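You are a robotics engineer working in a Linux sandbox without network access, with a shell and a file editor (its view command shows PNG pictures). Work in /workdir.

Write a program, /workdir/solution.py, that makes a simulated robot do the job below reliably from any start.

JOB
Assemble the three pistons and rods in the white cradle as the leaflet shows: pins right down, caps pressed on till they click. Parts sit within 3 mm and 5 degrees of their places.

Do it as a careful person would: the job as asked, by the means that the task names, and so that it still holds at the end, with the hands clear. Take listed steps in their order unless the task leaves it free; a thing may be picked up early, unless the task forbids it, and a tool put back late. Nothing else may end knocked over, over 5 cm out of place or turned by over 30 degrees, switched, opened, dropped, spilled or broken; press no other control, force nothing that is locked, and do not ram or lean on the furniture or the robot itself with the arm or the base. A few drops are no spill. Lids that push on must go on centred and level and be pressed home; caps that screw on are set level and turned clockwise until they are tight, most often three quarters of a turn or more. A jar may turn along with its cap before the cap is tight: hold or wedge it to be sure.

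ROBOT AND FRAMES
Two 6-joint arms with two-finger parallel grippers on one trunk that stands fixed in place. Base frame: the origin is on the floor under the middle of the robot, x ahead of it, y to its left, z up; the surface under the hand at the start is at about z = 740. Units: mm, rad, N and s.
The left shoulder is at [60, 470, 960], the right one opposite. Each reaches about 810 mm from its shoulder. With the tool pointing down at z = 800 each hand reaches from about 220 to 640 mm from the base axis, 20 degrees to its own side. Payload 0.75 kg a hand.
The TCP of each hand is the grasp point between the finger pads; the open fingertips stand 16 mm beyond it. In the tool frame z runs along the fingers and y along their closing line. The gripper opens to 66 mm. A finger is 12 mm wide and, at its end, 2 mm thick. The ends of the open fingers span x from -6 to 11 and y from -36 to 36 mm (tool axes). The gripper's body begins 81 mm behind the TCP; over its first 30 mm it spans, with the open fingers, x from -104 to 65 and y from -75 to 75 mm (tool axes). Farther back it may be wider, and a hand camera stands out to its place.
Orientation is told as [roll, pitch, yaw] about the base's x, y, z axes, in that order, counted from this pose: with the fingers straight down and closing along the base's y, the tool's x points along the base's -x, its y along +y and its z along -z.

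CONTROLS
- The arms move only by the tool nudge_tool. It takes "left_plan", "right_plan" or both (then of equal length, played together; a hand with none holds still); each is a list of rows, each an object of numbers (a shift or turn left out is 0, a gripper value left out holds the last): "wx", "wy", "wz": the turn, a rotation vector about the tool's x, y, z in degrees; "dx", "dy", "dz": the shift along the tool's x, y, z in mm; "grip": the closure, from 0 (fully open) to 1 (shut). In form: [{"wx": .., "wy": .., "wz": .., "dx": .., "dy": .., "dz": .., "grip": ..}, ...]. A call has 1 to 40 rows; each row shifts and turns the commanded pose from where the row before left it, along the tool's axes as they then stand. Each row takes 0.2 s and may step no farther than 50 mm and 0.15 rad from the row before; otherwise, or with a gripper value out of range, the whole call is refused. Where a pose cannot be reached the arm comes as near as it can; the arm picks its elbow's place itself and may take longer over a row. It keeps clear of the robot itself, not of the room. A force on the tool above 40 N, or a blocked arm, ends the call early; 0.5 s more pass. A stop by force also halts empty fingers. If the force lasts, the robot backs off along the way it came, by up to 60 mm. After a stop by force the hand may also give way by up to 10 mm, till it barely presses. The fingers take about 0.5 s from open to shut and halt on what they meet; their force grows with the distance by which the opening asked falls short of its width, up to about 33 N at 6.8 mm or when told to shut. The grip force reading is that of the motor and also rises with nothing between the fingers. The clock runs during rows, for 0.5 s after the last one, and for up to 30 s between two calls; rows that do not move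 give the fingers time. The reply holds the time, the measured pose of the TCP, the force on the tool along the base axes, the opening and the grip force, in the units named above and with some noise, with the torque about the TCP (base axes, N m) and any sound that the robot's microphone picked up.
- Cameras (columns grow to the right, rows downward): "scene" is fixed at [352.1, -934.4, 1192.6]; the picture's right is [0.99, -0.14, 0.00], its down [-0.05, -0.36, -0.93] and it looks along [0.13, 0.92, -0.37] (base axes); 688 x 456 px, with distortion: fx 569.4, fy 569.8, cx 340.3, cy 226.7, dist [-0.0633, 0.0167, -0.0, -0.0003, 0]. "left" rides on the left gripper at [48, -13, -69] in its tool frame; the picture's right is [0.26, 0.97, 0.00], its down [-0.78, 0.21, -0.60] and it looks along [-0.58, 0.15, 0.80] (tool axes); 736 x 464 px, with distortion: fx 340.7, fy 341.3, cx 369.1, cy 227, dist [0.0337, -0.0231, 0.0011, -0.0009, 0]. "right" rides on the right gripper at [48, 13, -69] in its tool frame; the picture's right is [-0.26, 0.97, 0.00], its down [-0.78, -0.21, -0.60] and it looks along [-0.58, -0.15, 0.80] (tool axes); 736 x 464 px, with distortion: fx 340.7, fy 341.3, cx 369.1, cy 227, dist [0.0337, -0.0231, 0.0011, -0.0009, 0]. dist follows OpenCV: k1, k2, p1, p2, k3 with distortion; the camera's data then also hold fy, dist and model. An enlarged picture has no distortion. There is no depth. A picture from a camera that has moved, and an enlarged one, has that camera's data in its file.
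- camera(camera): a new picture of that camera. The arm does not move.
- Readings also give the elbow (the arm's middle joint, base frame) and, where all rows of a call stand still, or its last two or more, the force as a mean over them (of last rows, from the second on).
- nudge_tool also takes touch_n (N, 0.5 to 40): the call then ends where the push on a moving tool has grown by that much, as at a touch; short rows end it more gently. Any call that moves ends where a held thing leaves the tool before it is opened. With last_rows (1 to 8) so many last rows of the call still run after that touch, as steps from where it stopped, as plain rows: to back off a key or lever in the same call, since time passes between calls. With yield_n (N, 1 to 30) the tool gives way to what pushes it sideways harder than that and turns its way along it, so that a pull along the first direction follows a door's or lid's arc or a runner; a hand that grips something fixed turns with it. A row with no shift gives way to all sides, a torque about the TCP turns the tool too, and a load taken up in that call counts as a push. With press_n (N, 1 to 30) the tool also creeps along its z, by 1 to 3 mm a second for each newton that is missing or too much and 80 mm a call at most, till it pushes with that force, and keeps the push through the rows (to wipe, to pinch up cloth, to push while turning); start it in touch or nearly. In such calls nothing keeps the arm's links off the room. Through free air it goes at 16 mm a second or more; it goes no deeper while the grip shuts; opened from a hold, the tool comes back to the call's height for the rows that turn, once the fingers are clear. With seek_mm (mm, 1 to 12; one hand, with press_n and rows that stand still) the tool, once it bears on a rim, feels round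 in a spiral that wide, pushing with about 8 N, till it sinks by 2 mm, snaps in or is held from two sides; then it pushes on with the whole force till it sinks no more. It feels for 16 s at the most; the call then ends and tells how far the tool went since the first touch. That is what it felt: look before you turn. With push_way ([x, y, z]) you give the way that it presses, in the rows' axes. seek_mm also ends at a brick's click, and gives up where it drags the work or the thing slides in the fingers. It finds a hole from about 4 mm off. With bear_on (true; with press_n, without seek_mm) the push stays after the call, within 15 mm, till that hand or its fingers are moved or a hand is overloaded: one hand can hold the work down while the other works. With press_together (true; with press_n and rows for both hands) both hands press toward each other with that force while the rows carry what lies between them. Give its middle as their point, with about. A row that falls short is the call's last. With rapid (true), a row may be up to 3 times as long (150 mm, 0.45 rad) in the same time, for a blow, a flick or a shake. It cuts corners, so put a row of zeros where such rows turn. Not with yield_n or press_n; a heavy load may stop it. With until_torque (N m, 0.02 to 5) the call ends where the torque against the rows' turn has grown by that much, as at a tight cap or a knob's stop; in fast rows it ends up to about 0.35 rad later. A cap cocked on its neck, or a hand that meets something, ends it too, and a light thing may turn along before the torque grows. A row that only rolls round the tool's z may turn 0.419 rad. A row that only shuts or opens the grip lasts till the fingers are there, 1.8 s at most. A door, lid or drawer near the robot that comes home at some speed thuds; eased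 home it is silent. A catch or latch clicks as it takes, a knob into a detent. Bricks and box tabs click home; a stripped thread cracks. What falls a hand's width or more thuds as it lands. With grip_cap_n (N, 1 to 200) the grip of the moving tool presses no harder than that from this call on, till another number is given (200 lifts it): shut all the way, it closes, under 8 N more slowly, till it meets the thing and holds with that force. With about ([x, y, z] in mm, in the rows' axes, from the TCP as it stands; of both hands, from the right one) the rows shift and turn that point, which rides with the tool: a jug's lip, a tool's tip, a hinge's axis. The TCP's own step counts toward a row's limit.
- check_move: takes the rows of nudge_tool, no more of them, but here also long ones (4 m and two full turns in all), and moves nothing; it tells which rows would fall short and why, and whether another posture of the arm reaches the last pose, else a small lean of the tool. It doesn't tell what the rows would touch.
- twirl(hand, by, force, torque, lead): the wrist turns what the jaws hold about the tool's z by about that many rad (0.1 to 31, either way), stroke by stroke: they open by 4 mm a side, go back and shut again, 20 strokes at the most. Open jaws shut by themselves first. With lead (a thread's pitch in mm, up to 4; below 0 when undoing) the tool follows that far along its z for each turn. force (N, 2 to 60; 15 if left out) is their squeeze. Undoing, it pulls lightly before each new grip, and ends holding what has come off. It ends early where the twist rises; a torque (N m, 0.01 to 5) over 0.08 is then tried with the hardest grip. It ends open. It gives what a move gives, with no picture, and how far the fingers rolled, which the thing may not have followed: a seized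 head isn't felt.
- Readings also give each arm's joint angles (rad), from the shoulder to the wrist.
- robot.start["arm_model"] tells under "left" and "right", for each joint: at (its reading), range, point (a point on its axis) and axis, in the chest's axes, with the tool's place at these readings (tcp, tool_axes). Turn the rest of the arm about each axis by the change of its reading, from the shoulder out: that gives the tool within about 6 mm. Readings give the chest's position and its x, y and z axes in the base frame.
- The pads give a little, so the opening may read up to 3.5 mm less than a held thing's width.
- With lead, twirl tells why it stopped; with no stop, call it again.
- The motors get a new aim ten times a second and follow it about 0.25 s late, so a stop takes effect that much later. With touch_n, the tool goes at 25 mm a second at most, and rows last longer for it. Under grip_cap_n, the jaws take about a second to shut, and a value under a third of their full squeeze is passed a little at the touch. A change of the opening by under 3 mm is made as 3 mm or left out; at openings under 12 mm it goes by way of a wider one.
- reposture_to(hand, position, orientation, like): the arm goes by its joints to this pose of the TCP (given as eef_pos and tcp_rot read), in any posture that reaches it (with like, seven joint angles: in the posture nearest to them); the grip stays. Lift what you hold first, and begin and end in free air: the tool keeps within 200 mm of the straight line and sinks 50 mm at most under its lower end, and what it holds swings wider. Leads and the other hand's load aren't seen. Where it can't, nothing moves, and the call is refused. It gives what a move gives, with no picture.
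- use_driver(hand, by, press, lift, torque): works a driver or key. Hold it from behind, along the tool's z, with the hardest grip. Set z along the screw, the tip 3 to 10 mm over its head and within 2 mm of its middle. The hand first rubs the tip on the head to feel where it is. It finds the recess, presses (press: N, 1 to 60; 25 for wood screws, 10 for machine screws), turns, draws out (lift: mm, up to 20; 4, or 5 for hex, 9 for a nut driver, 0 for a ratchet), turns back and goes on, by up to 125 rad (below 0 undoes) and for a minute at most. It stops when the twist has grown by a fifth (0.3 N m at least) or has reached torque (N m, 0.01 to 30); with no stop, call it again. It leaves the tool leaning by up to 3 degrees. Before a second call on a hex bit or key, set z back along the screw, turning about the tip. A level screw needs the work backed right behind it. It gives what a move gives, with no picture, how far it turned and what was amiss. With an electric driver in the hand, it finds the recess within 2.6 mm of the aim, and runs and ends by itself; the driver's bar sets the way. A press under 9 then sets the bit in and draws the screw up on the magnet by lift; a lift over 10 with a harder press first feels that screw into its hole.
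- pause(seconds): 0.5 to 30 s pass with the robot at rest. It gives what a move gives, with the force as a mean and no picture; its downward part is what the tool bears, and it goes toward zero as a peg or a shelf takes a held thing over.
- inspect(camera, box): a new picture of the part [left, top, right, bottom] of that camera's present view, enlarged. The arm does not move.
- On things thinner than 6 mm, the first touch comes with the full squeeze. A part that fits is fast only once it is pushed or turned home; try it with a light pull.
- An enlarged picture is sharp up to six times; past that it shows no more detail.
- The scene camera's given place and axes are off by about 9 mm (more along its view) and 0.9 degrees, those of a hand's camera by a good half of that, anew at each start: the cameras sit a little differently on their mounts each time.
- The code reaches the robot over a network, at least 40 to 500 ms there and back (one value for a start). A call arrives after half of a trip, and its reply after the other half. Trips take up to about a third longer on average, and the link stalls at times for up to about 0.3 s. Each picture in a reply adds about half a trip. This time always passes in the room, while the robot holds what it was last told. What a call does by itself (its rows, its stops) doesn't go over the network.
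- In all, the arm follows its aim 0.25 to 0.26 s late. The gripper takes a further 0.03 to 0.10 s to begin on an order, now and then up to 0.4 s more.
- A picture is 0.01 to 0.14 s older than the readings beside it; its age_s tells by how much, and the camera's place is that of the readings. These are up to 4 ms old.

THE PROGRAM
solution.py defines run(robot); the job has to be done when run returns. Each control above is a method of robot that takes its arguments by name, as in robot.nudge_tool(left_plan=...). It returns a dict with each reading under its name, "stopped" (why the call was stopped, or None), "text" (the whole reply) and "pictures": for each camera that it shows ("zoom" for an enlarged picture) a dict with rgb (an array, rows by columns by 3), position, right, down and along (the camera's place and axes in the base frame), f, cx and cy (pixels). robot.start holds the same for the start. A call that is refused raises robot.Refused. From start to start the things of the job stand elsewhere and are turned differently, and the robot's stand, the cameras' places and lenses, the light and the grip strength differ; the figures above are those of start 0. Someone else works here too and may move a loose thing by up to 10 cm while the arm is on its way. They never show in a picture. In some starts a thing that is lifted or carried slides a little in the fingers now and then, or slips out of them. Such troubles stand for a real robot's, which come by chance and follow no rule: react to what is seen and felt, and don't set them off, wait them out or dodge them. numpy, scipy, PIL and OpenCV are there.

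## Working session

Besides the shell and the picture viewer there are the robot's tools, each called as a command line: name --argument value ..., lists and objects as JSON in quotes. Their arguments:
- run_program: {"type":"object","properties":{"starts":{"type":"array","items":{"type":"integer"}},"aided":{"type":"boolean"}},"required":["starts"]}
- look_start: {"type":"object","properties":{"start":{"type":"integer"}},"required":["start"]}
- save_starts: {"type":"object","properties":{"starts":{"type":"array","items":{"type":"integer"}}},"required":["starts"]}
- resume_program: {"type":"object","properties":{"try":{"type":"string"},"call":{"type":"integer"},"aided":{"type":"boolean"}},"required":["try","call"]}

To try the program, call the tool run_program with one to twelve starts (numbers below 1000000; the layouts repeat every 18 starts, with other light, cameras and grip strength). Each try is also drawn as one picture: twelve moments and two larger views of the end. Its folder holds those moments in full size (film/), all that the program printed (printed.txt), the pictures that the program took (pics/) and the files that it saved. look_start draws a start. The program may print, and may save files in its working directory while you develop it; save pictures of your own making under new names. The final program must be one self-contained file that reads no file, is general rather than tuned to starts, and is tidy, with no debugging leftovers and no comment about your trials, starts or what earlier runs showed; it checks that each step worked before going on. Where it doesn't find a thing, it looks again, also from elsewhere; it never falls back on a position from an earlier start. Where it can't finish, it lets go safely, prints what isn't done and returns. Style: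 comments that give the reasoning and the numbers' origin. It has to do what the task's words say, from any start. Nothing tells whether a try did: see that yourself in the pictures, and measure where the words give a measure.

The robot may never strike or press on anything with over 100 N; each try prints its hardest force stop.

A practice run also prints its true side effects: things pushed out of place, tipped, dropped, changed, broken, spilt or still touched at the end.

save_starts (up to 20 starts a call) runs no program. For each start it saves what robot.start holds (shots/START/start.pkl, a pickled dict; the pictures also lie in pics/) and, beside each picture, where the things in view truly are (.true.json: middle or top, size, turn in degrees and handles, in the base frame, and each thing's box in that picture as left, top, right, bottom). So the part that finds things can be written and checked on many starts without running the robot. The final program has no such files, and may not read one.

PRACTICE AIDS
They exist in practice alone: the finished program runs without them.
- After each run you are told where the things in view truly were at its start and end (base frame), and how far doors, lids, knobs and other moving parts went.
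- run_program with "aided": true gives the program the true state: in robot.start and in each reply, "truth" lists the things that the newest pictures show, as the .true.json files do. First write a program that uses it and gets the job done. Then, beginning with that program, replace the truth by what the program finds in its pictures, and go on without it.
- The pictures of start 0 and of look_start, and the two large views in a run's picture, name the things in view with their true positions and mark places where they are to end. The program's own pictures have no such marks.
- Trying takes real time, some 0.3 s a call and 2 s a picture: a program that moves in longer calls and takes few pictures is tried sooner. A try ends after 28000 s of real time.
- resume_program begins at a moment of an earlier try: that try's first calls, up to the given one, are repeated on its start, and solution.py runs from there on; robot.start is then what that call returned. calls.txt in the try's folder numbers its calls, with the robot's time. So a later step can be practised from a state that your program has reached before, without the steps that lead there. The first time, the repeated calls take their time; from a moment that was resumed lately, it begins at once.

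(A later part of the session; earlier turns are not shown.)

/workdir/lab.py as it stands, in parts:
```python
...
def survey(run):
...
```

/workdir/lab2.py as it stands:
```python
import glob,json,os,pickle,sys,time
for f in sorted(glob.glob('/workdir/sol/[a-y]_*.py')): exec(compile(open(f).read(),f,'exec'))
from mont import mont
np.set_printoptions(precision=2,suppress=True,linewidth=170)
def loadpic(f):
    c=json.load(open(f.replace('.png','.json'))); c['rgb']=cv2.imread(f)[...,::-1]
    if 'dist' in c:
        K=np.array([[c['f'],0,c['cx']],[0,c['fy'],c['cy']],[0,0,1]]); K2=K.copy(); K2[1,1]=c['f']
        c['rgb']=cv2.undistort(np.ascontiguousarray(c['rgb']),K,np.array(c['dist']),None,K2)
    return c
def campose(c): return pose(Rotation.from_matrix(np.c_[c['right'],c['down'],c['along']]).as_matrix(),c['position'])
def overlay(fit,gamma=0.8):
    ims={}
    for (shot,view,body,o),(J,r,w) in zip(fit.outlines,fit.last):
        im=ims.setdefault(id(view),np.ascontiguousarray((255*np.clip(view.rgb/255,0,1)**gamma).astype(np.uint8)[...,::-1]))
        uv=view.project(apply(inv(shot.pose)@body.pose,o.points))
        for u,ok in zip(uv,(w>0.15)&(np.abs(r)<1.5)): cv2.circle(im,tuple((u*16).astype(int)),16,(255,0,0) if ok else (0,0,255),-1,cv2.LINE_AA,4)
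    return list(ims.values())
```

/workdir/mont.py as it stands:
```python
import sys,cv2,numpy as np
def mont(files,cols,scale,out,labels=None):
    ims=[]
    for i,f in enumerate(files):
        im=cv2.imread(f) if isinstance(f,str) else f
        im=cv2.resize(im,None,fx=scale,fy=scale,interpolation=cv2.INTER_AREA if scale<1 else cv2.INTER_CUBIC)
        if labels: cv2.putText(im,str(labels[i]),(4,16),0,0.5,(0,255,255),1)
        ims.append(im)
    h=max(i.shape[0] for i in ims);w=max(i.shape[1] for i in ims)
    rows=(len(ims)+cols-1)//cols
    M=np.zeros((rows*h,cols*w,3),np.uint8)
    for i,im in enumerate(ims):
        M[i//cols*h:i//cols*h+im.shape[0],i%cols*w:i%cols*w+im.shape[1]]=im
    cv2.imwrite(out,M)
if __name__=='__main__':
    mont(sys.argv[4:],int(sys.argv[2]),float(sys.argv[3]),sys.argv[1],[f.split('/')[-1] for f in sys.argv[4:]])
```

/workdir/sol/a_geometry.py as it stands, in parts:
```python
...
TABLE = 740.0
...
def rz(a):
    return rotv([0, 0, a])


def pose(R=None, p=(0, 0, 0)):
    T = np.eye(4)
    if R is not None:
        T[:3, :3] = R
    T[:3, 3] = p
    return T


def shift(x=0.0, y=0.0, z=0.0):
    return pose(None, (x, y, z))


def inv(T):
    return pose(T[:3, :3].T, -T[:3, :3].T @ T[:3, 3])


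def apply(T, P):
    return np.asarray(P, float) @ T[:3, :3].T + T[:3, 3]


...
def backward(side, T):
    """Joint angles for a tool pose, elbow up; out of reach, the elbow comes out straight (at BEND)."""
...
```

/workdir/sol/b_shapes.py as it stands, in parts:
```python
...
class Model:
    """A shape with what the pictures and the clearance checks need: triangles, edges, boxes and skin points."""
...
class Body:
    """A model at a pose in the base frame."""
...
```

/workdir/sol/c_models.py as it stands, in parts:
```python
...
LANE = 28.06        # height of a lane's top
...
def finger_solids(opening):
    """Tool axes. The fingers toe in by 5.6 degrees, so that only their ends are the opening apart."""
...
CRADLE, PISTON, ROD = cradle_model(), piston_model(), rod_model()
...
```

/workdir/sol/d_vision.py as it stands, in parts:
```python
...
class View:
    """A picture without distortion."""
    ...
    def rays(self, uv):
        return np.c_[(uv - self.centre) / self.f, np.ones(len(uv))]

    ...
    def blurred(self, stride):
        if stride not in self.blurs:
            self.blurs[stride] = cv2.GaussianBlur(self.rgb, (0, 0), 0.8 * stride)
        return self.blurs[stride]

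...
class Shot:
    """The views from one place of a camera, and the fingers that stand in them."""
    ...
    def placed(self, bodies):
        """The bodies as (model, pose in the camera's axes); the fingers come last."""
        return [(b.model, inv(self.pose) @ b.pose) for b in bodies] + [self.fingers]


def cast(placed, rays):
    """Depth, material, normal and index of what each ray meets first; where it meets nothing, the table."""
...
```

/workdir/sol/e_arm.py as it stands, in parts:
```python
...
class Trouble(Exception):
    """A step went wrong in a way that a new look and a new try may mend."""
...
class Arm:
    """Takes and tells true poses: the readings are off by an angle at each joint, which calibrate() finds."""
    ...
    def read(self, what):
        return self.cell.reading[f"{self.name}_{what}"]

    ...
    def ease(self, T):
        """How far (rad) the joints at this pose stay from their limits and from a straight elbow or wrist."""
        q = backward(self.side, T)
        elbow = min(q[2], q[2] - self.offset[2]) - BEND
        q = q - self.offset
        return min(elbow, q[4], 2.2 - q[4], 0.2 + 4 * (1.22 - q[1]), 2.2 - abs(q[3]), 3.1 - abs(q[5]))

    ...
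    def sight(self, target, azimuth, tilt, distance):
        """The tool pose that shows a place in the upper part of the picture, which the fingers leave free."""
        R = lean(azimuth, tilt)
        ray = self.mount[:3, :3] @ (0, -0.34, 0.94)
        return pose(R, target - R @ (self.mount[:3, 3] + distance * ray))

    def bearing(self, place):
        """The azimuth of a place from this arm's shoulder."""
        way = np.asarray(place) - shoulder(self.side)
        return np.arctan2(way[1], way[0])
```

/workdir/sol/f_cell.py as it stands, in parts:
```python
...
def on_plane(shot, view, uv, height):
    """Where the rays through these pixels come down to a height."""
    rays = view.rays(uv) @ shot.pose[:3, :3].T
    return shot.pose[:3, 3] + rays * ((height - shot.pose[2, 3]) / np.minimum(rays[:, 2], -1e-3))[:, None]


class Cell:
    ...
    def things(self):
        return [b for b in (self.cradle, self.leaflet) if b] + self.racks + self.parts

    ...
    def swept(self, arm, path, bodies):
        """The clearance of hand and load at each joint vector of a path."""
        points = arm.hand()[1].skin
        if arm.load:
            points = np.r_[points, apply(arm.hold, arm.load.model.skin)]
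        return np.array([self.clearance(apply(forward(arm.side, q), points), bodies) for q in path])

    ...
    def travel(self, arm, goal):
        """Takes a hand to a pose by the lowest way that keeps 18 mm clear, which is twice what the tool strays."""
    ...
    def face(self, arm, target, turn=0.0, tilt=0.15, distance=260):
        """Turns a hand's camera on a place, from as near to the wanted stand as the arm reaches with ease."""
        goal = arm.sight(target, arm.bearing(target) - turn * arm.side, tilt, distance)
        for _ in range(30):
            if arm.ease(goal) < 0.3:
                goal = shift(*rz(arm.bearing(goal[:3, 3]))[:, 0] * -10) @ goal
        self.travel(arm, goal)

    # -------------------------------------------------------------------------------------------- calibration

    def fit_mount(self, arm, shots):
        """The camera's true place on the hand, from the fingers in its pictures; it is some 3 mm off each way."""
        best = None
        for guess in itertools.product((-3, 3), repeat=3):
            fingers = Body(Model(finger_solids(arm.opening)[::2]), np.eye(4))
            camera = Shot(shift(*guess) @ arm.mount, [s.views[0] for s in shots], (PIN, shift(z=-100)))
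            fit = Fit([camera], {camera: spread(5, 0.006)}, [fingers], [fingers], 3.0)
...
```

run_program --starts '[0,4,7,11,14]'

```text
start 0: the program ran to its end; ended at 135 s after 65 calls; force stops 0; side effects: none; picture: runs/022_start0/film.png
truly, at the start (base frame, mm): piston middle [571.0, 422.0, 779.0], turned -83.0 degrees; connecting rod middle [641.0, -169.0, 748.0], turned -83.0 degrees; gudgeon pin middle [445.0, 344.0, 763.0], turned -83.0 degrees; piston middle [582.0, 332.0, 779.0], turned -83.0 degrees; connecting rod middle [696.0, -252.0, 748.0], turned -97.0 degrees; gudgeon pin middle [451.0, 296.0, 763.0], turned -83.0 degrees; piston middle [593.0, 243.0, 779.0], turned -83.0 degrees; connecting rod middle [640.0, -374.0, 748.0], turned -62.0 degrees; gudgeon pin middle [457.0, 249.0, 763.0], turned -83.0 degrees; big-end cap middle [388.0, -166.0, 748.0], turned -94.0 degrees; big-end cap middle [579.0, -249.0, 748.0], turned -90.0 degrees; big-end cap middle [518.0, -374.0, 748.0], turned -107.0 degrees
truly, at the end (base frame, mm): piston middle [571.0, 422.0, 779.0], turned -83.0 degrees; connecting rod middle [641.0, -169.0, 748.0], turned -83.0 degrees; gudgeon pin middle [445.0, 344.0, 763.0], turned -83.0 degrees; piston middle [582.0, 332.0, 779.0], turned -83.0 degrees; connecting rod middle [696.0, -252.0, 748.0], turned -97.0 degrees; gudgeon pin middle [451.0, 296.0, 763.0], turned -83.0 degrees; piston middle [593.0, 243.0, 779.0], turned -83.0 degrees; connecting rod middle [640.0, -374.0, 748.0], turned -62.0 degrees; gudgeon pin middle [457.0, 249.0, 763.0], turned -83.0 degrees; big-end cap middle [388.0, -166.0, 748.0], turned -94.0 degrees; big-end cap middle [579.0, -249.0, 748.0],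 turned -90.0 degrees; big-end cap middle [518.0, -374.0, 748.0], turned -107.0 degrees
  TEXT 14 ['left hand out of reach, approached as far as the arm can: row 38 (row 38: joint 6 at its end (1 is at the shoulder); short by 5.0 mm and 0.017 rad)']
  TEXT 35 ['right hand out of reach, approached as far as the arm can: row 30 (row 30: joint 6 at its end (1 is at the shoulder); short by 13.0 mm and 0.035 rad)']
cradle [604.88  30.76 740.66] 6.54
left 10 off [ 8. -3.  7. -2.  8. 30.] mount [ 50.85 -18.93 -71.91] rms [0.52 0.44 0.69 0.12 0.13 0.08] sag [ 0. 26. -9.  0.  2.  0.]
right 9 off [-12.   5.  -3.  14.  54. -98.] mount [ 42.35  11.7  -65.8 ] rms [0.45 0.56 0.3  0.14 0.11 0.08] sag [  0.  22. -15.   0.   2.   0.]
[65] 107.61552786827087

start 4: the program crashed; ended at 49 s after 22 calls; force stops 0; side effects: none; picture: runs/022_start4/film.png
truly, at the start (base frame, mm): piston middle [594.0, 374.0, 779.0], turned -85.0 degrees; connecting rod middle [689.0, -226.0, 748.0], turned -84.0 degrees; gudgeon pin middle [465.0, 301.0, 763.0], turned -85.0 degrees; piston middle [601.0, 284.0, 779.0], turned -85.0 degrees; connecting rod middle [634.0, -316.0, 748.0], turned -90.0 degrees; gudgeon pin middle [469.0, 253.0, 763.0], turned -85.0 degrees; piston middle [609.0, 194.0, 779.0], turned -85.0 degrees; connecting rod middle [665.0, -447.0, 748.0], turned -89.0 degrees; gudgeon pin middle [473.0, 205.0, 763.0], turned -85.0 degrees; big-end cap middle [400.0, -168.0, 748.0], turned -108.0 degrees; big-end cap middle [515.0, -319.0, 748.0], turned -51.0 degrees; big-end cap middle [459.0, -318.0, 748.0], turned -83.0 degrees
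truly, at the end (base frame, mm): piston middle [594.0, 374.0, 779.0], turned -85.0 degrees; connecting rod middle [689.0, -226.0, 748.0], turned -84.0 degrees; gudgeon pin middle [465.0, 301.0, 763.0], turned -85.0 degrees; piston middle [601.0, 284.0, 779.0], turned -85.0 degrees; connecting rod middle [634.0, -316.0, 748.0], turned -90.0 degrees; gudgeon pin middle [469.0, 253.0, 763.0], turned -85.0 degrees; piston middle [609.0, 194.0, 779.0], turned -85.0 degrees; connecting rod middle [665.0, -447.0, 748.0], turned -89.0 degrees; gudgeon pin middle [473.0, 205.0, 763.0], turned -85.0 degrees; big-end cap middle [400.0, -168.0, 748.0], turned -108.0 degrees; big-end cap middle [515.0, -319.0, 748.0], turned -51.0 degrees; big-end cap middle [459.0, -318.0, 748.0], turned -83.0 degrees; leaflet middle [887.0, -17.0, 873.0], turned -77.0 degrees
  TEXT 14 ['left hand out of reach, approached as far as the arm can: row 29 (row 29: joint 6 at its end (1 is at the shoulder); short by 14.0 mm and 0.035 rad)']
  TEXT 20 ['left hand out of reach, approached as far as the arm can: row 1 (row 1: the arm is stretched; short by 8.0 mm and 0.017 rad)']
Traceback (most recent call last):
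  File "solution.py", line 1019, in run
    t0=time.time(); cell=Cell(robot); sights=cell.calibrate(); report(cell,sights); out=[]
                                             ~~~~~~~~~~~~~~^^
  File "solution.py", line 944, in calibrate
    self.face(arm, apply(self.cradle.pose, (x, y * arm.side, LANE)), turn, tilt, distance)
    ~~~~~~~~~^^^^^^^^^^^^^^^^^^^^^^^^^^^^^^^^^^^^^^^^^^^^^^^^^^^^^^^^^^^^^^^^^^^^^^^^^^^^^
  File "solution.py", line 891, in face
    self.travel(arm, goal)
    ~~~~~~~~~~~^^^^^^^^^^^
  File "solution.py", line 873, in travel
    arm.follow(path, 25 if arm.load else 36)
    ~~~~~~~~~~^^^^^^^^^^^^^^^^^^^^^^^^^^^^^^
  File "solution.py", line 701, in follow
    self.send(aims)
    ~~~~~~~~~^^^^^^
  File "solution.py", line 675, in send
    stopped = self.cell.call("nudge_tool", **{self.name + "_plan": rows})["stopped"]
              ~~~~~~~~~~~~~~^^^^^^^^^^^^^^^^^^^^^^^^^^^^^^^^^^^^^^^^^^^^^
  File "solution.py", line 994, in call
    r = _call(self, control, **a); NCALL[0] += 1
  File "solution.py", line 816, in call
    reply = getattr(self.robot, control)(**arguments)
Refused: row 6 steps farther than a row can; nothing moved

start 7: the program ran to its end; ended at 155 s after 67 calls; force stops 0; side effects: none; picture: runs/022_start7/film.png
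truly, at the start (base frame, mm): piston middle [579.0, 385.0, 779.0], turned -86.0 degrees; connecting rod middle [602.0, -220.0, 748.0], turned -83.0 degrees; gudgeon pin middle [451.0, 313.0, 763.0], turned -86.0 degrees; piston middle [586.0, 295.0, 779.0], turned -86.0 degrees; connecting rod middle [606.0, -307.0, 748.0], turned -77.0 degrees; gudgeon pin middle [454.0, 265.0, 763.0], turned -86.0 degrees; piston middle [593.0, 206.0, 779.0], turned -86.0 degrees; connecting rod middle [602.0, -438.0, 748.0], turned -112.0 degrees; gudgeon pin middle [458.0, 218.0, 763.0], turned -86.0 degrees; big-end cap middle [373.0, -192.0, 748.0], turned -90.0 degrees; big-end cap middle [485.0, -303.0, 748.0], turned -95.0 degrees; big-end cap middle [407.0, -377.0, 748.0], turned -48.0 degrees
truly, at the end (base frame, mm): piston middle [579.0, 385.0, 779.0], turned -86.0 degrees; connecting rod middle [602.0, -220.0, 748.0], turned -83.0 degrees; gudgeon pin middle [451.0, 313.0, 763.0], turned -86.0 degrees; piston middle [586.0, 295.0, 779.0], turned -86.0 degrees; connecting rod middle [606.0, -307.0, 748.0], turned -77.0 degrees; gudgeon pin middle [454.0, 265.0, 763.0], turned -86.0 degrees; piston middle [593.0, 206.0, 779.0], turned -86.0 degrees; connecting rod middle [602.0, -438.0, 748.0], turned -112.0 degrees; gudgeon pin middle [458.0, 218.0, 763.0], turned -86.0 degrees; big-end cap middle [373.0, -192.0, 748.0], turned -90.0 degrees; big-end cap middle [485.0, -303.0, 748.0], turned -95.0 degrees; big-end cap middle [407.0, -377.0, 748.0], turned -48.0 degrees
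  TEXT 36 ['right hand out of reach, approached as far as the arm can: row 40 (row 40: joint 6 at its end (1 is at the shoulder); short by 3.0 mm and 0.017 rad)']
cradle [605.67  -8.57 740.8 ] 3.99
left 10 off [-21.   1.  -6.  77. -14. -43.] mount [ 47.34 -17.26 -67.55] rms [0.66 0.59 1.09 0.17 0.13 0.06] sag [ 0. 19.  7.  0.  2.  0.]
right 9 off [-31.  -9.  -3.  59.  35. -12.] mount [ 56.6   16.23 -71.18] rms [1.33 0.82 0.96 0.22 0.41 0.18] sag [ 0. 22. -2.  0.  2.  0.]
[67] 115.09464812278748

start 11: the program ran to its end; ended at 137 s after 67 calls; force stops 0; side effects: none; picture: runs/022_start11/film.png
truly, at the start (base frame, mm): piston middle [627.0, 345.0, 779.0], turned -90.0 degrees; connecting rod middle [674.0, -246.0, 748.0], turned -80.0 degrees; gudgeon pin middle [492.0, 285.0, 763.0], turned -90.0 degrees; piston middle [626.0, 255.0, 779.0], turned -90.0 degrees; connecting rod middle [595.0, -347.0, 748.0], turned -87.0 degrees; gudgeon pin middle [492.0, 237.0, 763.0], turned -90.0 degrees; piston middle [625.0, 165.0, 779.0], turned -90.0 degrees; connecting rod middle [583.0, -432.0, 748.0], turned -87.0 degrees; gudgeon pin middle [491.0, 189.0, 763.0], turned -90.0 degrees; big-end cap middle [411.0, -244.0, 748.0], turned -78.0 degrees; big-end cap middle [418.0, -360.0, 748.0], turned -67.0 degrees; big-end cap middle [468.0, -465.0, 748.0], turned -71.0 degrees
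truly, at the end (base frame, mm): piston middle [627.0, 345.0, 779.0], turned -90.0 degrees; connecting rod middle [674.0, -246.0, 748.0], turned -80.0 degrees; gudgeon pin middle [492.0, 285.0, 763.0], turned -90.0 degrees; piston middle [626.0, 255.0, 779.0], turned -90.0 degrees; connecting rod middle [595.0, -347.0, 748.0], turned -87.0 degrees; gudgeon pin middle [492.0, 237.0, 763.0], turned -90.0 degrees; piston middle [625.0, 165.0, 779.0], turned -90.0 degrees; connecting rod middle [583.0, -432.0, 748.0], turned -87.0 degrees; gudgeon pin middle [491.0, 189.0, 763.0], turned -90.0 degrees; big-end cap middle [411.0, -244.0, 748.0], turned -78.0 degrees; big-end cap middle [418.0, -360.0, 748.0], turned -67.0 degrees; big-end cap middle [468.0, -465.0, 748.0], turned -71.0 degrees
  TEXT 15 ['left hand out of reach, approached as far as the arm can: row 4 (row 4: joint 4, 6 at its end (1 is at the shoulder); short by 5.0 mm and 0.052 rad)']
  TEXT 36 ['right hand out of reach, approached as far as the arm can: row 39 (row 39: joint 6 at its end (1 is at the shoulder); short by 6.0 mm and 0.035 rad)']
cradle [619.94 -40.01 740.26] -0.04
left 10 off [-9.  0.  0.  5.  6. 17.] mount [ 48.16 -12.96 -63.45] rms [0.79 0.52 1.51 0.21 0.07 0.06] sag [ 0. 24. -3.  0.  2.  0.]
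right 9 off [-13.  -6.   2.  55. -11.  19.] mount [ 57.32  16.5  -69.26] rms [0.85 0.78 1.1  0.17 0.12 0.09] sag [ 0. 22. -7.  0.  2.  0.]
[67] 107.45794939994812

start 14: the program ran to its end; ended at 149 s after 67 calls; force stops 0; side effects: none; picture: runs/022_start14/film.png
truly, at the start (base frame, mm): piston middle [583.0, 379.0, 779.0], turned -85.0 degrees; connecting rod middle [632.0, -219.0, 748.0], turned -97.0 degrees; gudgeon pin middle [455.0, 306.0, 763.0], turned -85.0 degrees; piston middle [590.0, 290.0, 779.0], turned -85.0 degrees; connecting rod middle [676.0, -319.0, 748.0], turned -86.0 degrees; gudgeon pin middle [459.0, 259.0, 763.0], turned -85.0 degrees; piston middle [598.0, 200.0, 779.0], turned -85.0 degrees; connecting rod middle [656.0, -439.0, 748.0], turned -78.0 degrees; gudgeon pin middle [463.0, 211.0, 763.0], turned -85.0 degrees; big-end cap middle [383.0, -195.0, 748.0], turned -83.0 degrees; big-end cap middle [424.0, -272.0, 748.0], turned -101.0 degrees; big-end cap middle [503.0, -342.0, 748.0], turned -53.0 degrees
truly, at the end (base frame, mm): piston middle [583.0, 379.0, 779.0], turned -85.0 degrees; connecting rod middle [632.0, -219.0, 748.0], turned -97.0 degrees; gudgeon pin middle [455.0, 306.0, 763.0], turned -85.0 degrees; piston middle [590.0, 290.0, 779.0], turned -85.0 degrees; connecting rod middle [676.0, -319.0, 748.0], turned -86.0 degrees; gudgeon pin middle [459.0, 259.0, 763.0], turned -85.0 degrees; piston middle [598.0, 200.0, 779.0], turned -85.0 degrees; connecting rod middle [656.0, -439.0, 748.0], turned -78.0 degrees; gudgeon pin middle [463.0, 211.0, 763.0], turned -85.0 degrees; big-end cap middle [383.0, -195.0, 748.0], turned -83.0 degrees; big-end cap middle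 [424.0, -272.0, 748.0], turned -101.0 degrees; big-end cap middle [503.0, -342.0, 748.0], turned -53.0 degrees
  TEXT 14 ['left hand out of reach, approached as far as the arm can: row 37 (row 37: joint 6 at its end (1 is at the shoulder); short by 8.0 mm and 0.035 rad)']
  TEXT 36 ['right hand out of reach, approached as far as the arm can: row 39 (row 39: joint 4, 6 at its end (1 is at the shoulder); short by 5.0 mm and 0.017 rad)']
cradle [612.03 -10.94 740.46] 4.57
left 10 off [  9.   2.  -2. -14. -23.  93.] mount [ 46.8  -14.02 -67.72] rms [0.6  0.84 0.63 0.13 0.16 0.08] sag [  0.  30. -18.   0.   2.   0.]
right 10 off [  8.   2.  -1. -23. -17. -46.] mount [ 48.38  19.21 -65.22] rms [0.41 0.51 0.89 0.11 0.07 0.07] sag [ 0. 22. -4.  0.  2.  0.]
[67] 110.94379687309265
```

```bash
cd /workdir && python3 - <<'E'
import pickle
s=pickle.load(open('shots/0/start.pkl','rb'))
for j in s['arm_model']['left']['joints'] if isinstance(s['arm_model']['left'],dict) and 'joints' in s['arm_model']['left'] else s['arm_model']['left']: print(j)
E
cat runs/022_start4/calls.txt | cut -c1-220 | tail -22
```

```text
at
range
point
axis
slides
tcp
tool_axes
1 1.0 s reposture_to
2 2.0 s reposture_to
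3 6.6 s nudge_tool
4 10.7 s nudge_tool
5 11.1 s inspect
6 14.9 s nudge_tool
7 15.2 s inspect
8 18.3 s nudge_tool
9 18.6 s inspect
10 22.5 s nudge_tool
11 22.9 s inspect
12 25.3 s nudge_tool
13 25.6 s inspect
14 32.8 s nudge_tool
15 33.1 s inspect
16 42.2 s nudge_tool
17 42.6 s inspect
18 45.8 s nudge_tool
19 46.1 s inspect
20 47.6 s nudge_tool
21 48.0 s inspect
```

View /workdir/runs/022_start4/film.png

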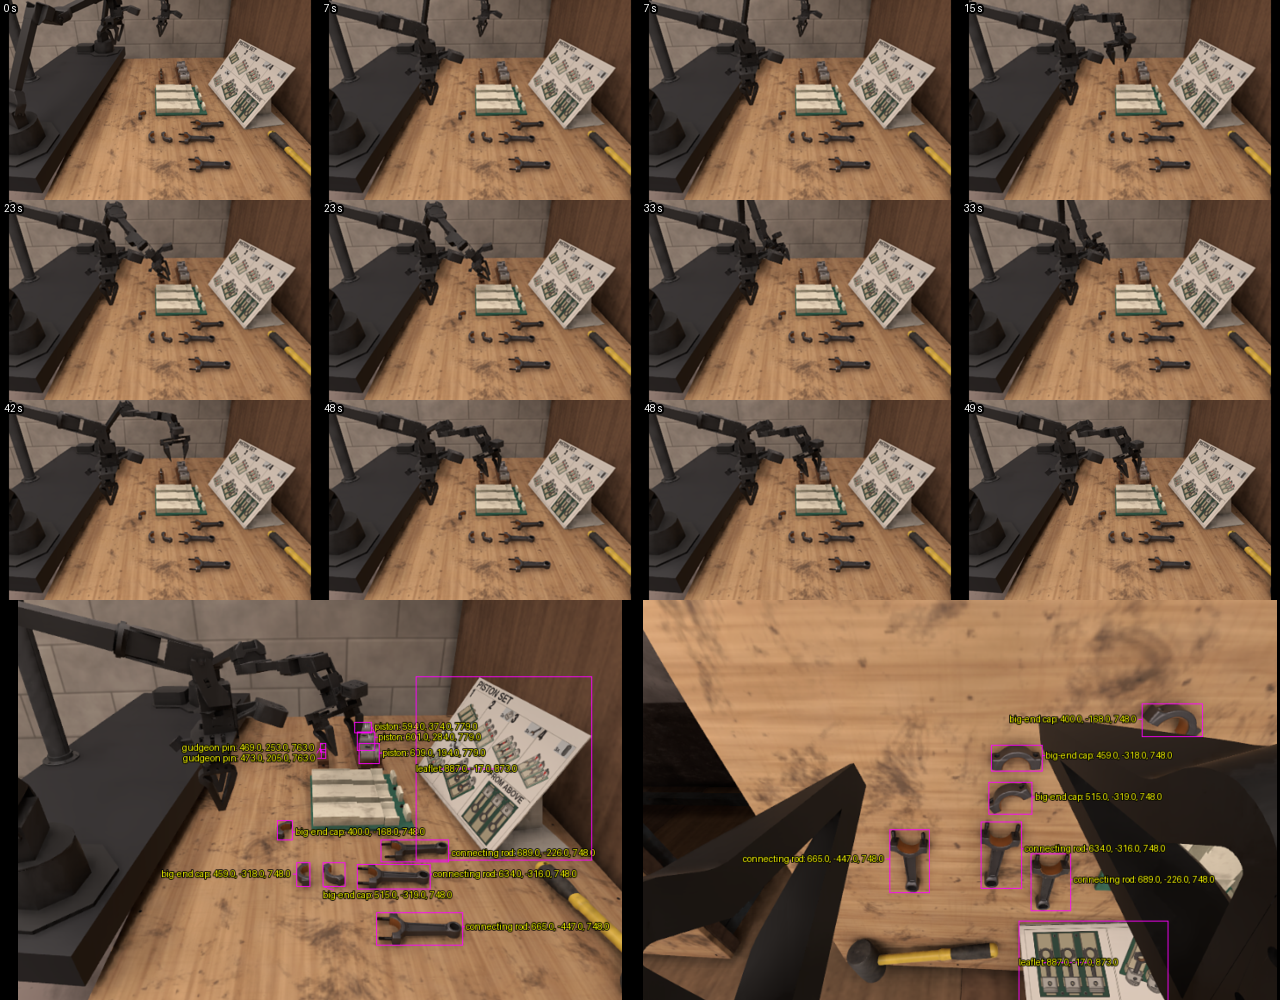

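```bash
cd /workdir && python3 - <<'E'
from lab2 import *
s=pickle.load(open('shots/0/start.pkl','rb'))
m=s['arm_model']['left']; print(m['range'])
L=pickle.load(open('layouts.pkl','rb'))
class R: start=s
class C: robot=R; reading=s; call=lambda *a,**k:None
arm=Arm(C(),'left')
views=[(0, 0.1, 240, -90, 0), (0.1, 0.6, 200, -30, 45), (-0.7, 0.7, 190, -20, 60),(-0.7, 0.3, 170, -70, 80), (0, 0.85, 180, 0, 10), (0.6, 0.4, 220, -80, 30),(0, 0.35, 160, -120, 0), (-0.5, 0.9, 230, 0, 90), (-0.3, 0.1, 250, -100, 110)]
for k in (4,11):
  o,yaw,_=L[k]; Cp=pose(rz(yaw),(*o,TABLE))
  for turn,tilt,d,x,y in views:
    t=apply(Cp,(x,y,LANE)); g=arm.sight(t,arm.bearing(t)-turn,tilt,d); print(k,turn,tilt,g[:3,3],backward(1,g),round(arm.ease(g),2))
E
```

```text
[[-3.05433, 3.05433], [-1.81514, 1.22173], [0.0, 0.0], [0.03491, 3.10669], [-3.05433, 3.05433], [-1.8326, 2.19911], [-3.05433, 3.05433]]
4 0 0.1 [501.76   0.16 926.22] [ 0.82  1.12  0.2  -0.    1.73  0.01] 0.0
4 0.1 0.6 [531.1   81.2  864.75] [ 0.67  0.65  1.37  0.15  0.52 -0.24] 0.52
4 -0.7 0.7 [517.35  40.81 851.18] [ 0.92  0.85  1.1  -0.74  0.89  1.34] 0.89
4 -0.7 0.3 [515.13  60.02 857.85] [ 0.8   0.91  0.82 -0.23  1.21  0.86] 0.62
4 0 0.85 [557.53  46.94 834.55] [ 0.7   0.78  1.38 -0.01  0.14  0.01] 0.14
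4 0.6 0.4 [519.87  74.53 893.34] [ 0.62  0.77  0.98  0.3   1.1  -0.84] 0.79
4 0 0.35 [483.12  -4.4  848.33] [ 0.84  0.91  0.87  0.    1.02 -0.  ] 0.67
4 -0.5 0.9 [483.13  87.08 849.36] [ 0.94  0.63  1.65 -1.36  0.62  1.89] 0.62
4 -0.3 0.1 [472.13  97.02 935.46] [ 0.75  0.69  0.94 -0.03  1.42  0.35] 0.74
11 0 0.1 [499.79 -20.43 926.22] [ 0.84  1.12  0.2  -0.    1.72  0.01] 0.0
11 0.1 0.6 [534.2   56.34 864.75] [ 0.69  0.71  1.26  0.14  0.57 -0.23] 0.57
11 -0.7 0.7 [520.28  15.8  851.18] [ 0.94  0.93  0.94 -0.7   0.94  1.27] 0.75
11 -0.7 0.3 [519.69  37.94 857.85] [ 0.82  1.04  0.58 -0.22  1.32  0.83] 0.38
11 0 0.85 [557.83  19.72 834.55] [ 0.74  0.83  1.27 -0.    0.19  0.  ] 0.19
11 0.6 0.4 [521.55  52.9  893.34] [ 0.65  0.85  0.84  0.29  1.16 -0.82] 0.65
11 0 0.35 [480.93 -22.69 848.33] [ 0.86  0.98  0.73  0.    1.08 -0.  ] 0.53
11 -0.5 0.9 [489.19  62.01 849.36] [ 0.95  0.68  1.55 -1.29  0.63  1.8 ] 0.63
11 -0.3 0.1 [479.35  77.72 935.46] [ 0.76  0.79  0.76 -0.03  1.5   0.34] 0.56
```

```bash
cd /workdir && python3 - <<'E'
p='/workdir/sol/f_cell.py'; s=open(p).read()
a=s.index('        goal = arm.sight(target, arm.bearing(target) - turn * arm.side, tilt, distance)\n        for _ in range(30)'); b=s.index('    # -------------------------------------------------------------------------------------------- calibration')
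s=s[:a]+'''        way, things = rz(arm.bearing(target))[:, 0], [b for b in self.things() if b is not arm.load]
        changes = itertools.product(range(0, 200, 15), (0, -0.1, 0.1, -0.2, 0.2, 0.35), (0, 30, 60))
        for back, more, up in sorted(changes, key=lambda c: c[0] + 250 * abs(c[1]) + c[2]):
            goal = shift(*(0, 0, up) - back * way) @ arm.sight(target, arm.bearing(target) - turn * arm.side,
                                                               tilt + more, distance)
            if arm.ease(goal) > 0.3 and self.swept(arm, [backward(arm.side, goal)], things)[0] > 20:
                return self.travel(arm, goal)
        raise Trouble(f"the {arm.name} camera has no view of a place")

'''+s[b:]
s=s.replace("(0, 0.85, 180, 0, 10)","(0, 0.75, 180, 0, 10)")
open(p,'w').write(s)
p='/workdir/sol/e_arm.py'; s=open(p).read()
s=s.replace("3.1 - abs(q[5])","3.05 - abs(q[5])")
open(p,'w').write(s)
E
cat >> lab2.py <<'E'
def unpack(d):
    return Shot(d['pose'].copy(),[View(v) for v in d['views']],(Model(finger_solids(d['opening'])),inv(d['mount'])))
E
python3 - <<'E'
from lab2 import *
ims=[];lab=[]
for s in (7,14):
    D=pickle.load(open(f'runs/022_start{s}/survey.pkl','rb'))
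    for d in D['shots']: ims.append(np.ascontiguousarray(d['views'][0]['rgb'][...,::-1])); lab.append(f"{s} {d['arm']} {d['at']} {d['tool'][:3,3].round()}")
mont(ims,4,0.55,'/tmp/m1.jpg',lab)
E
```

```text
(no output)
```

View /tmp/m1.jpg

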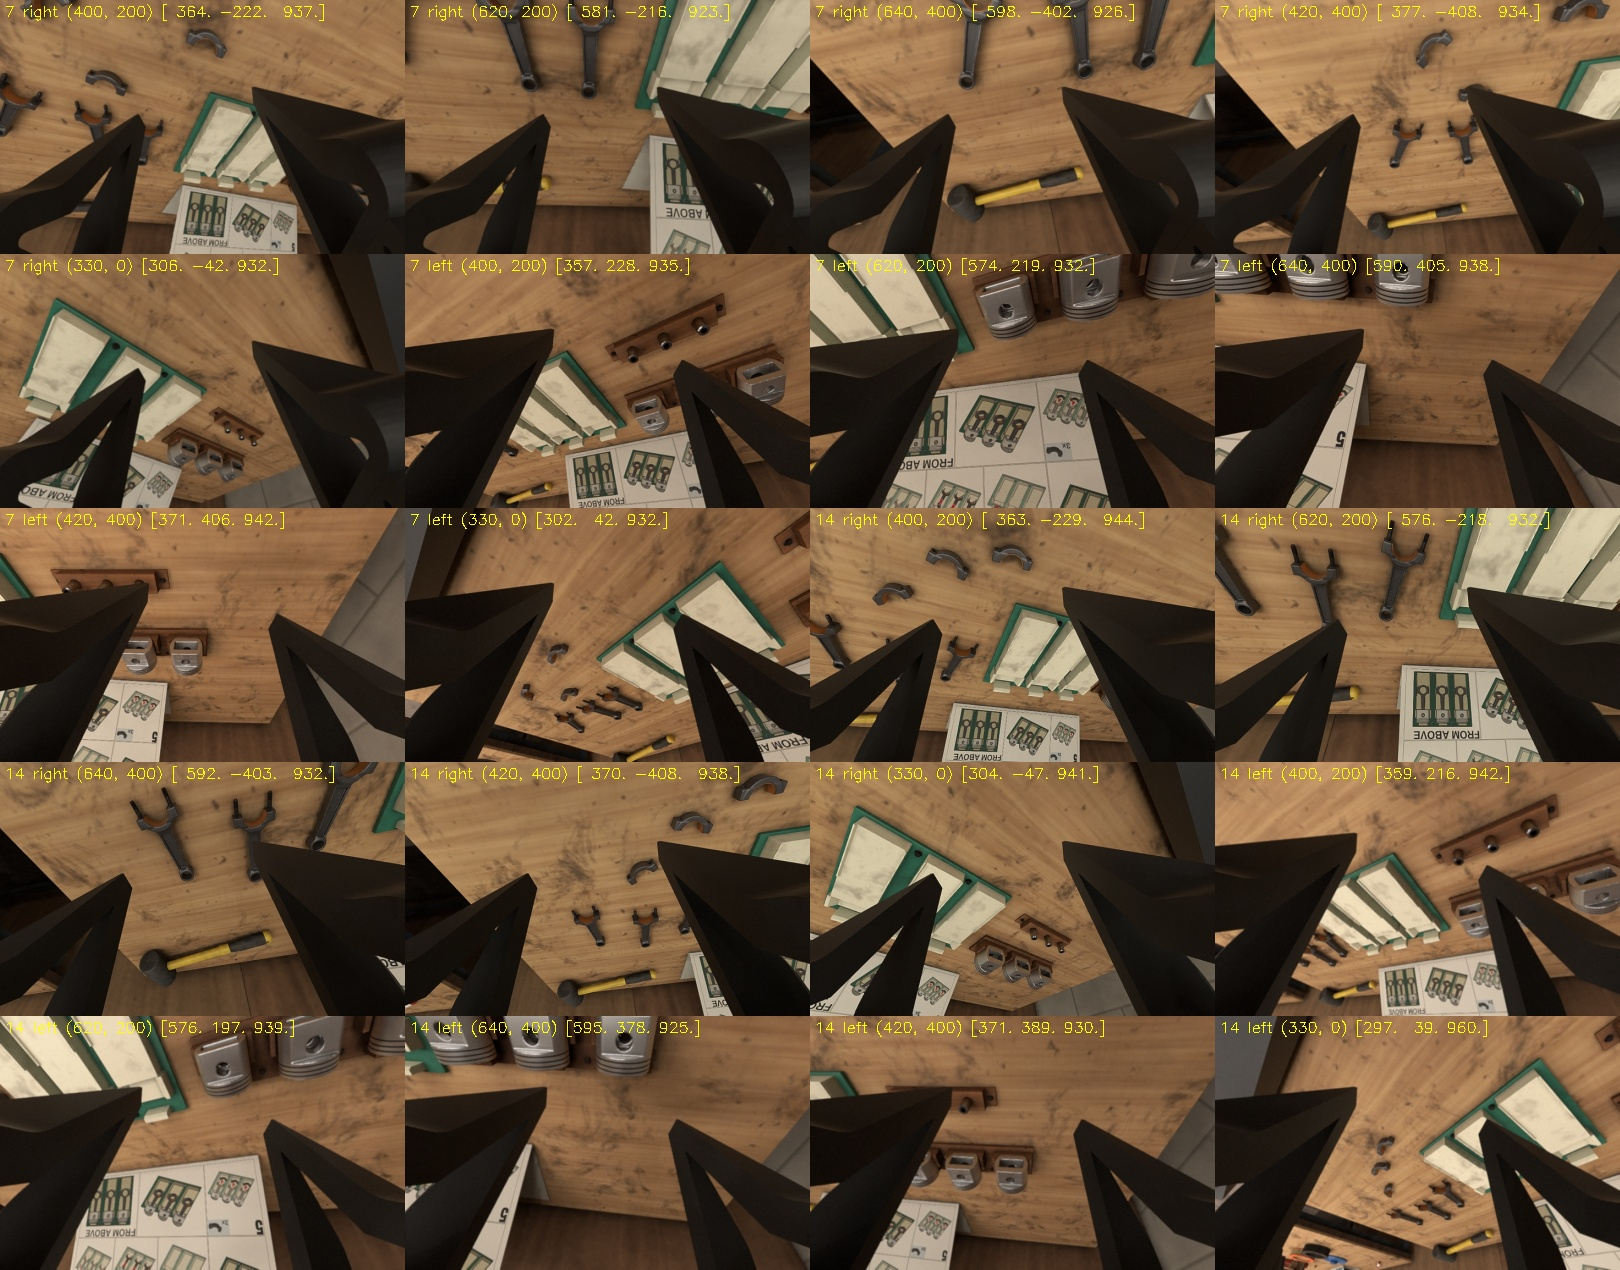

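```bash
cd /workdir && cat > t20.py <<'E'
from lab2 import *
ims=[];lab=[]
for s in (0,7,11,14):
    D=pickle.load(open(f'runs/022_start{s}/survey.pkl','rb'))
    for k in (0,3,5,8):
        d=D['shots'][k]; shot=unpack(d); view=shot.views[0]; t0=time.time()
        rgb=view.blurred(1)[::3,::3]; v,u=np.indices(rgb.shape[:2]); uv=3.0*np.c_[u.ravel(),v.ravel()]
        _,stuff,_,owner=(a.reshape(*u.shape,*a.shape[1:]) for a in cast(shot.placed([Body(CRADLE,D['cradle'])]),view.rays(uv)))
        P=on_plane(shot,view,uv,TABLE+12).reshape(*u.shape,3)
        area=(P[...,0]>250)&(P[...,0]<800)&(np.abs(P[...,1])<560)
        total=rgb.sum(-1)+12; warm=(rgb[...,0]-rgb[...,2])/total
        w=np.median(warm[area&(owner<0)]); 
        im=np.clip(warm/w*200,0,255).astype(np.uint8); im=cv2.applyColorMap(im,cv2.COLORMAP_TURBO); im[~area|(owner>=0)]//=4
        ims.append(cv2.resize(im,None,fx=3,fy=3,interpolation=cv2.INTER_NEAREST)); lab.append('%d %.2f %.2fs'%(s,w,time.time()-t0))
mont(ims,4,0.55,'/tmp/m1.jpg',lab)
E
python3 t20.py
```

```text
(no output)
```

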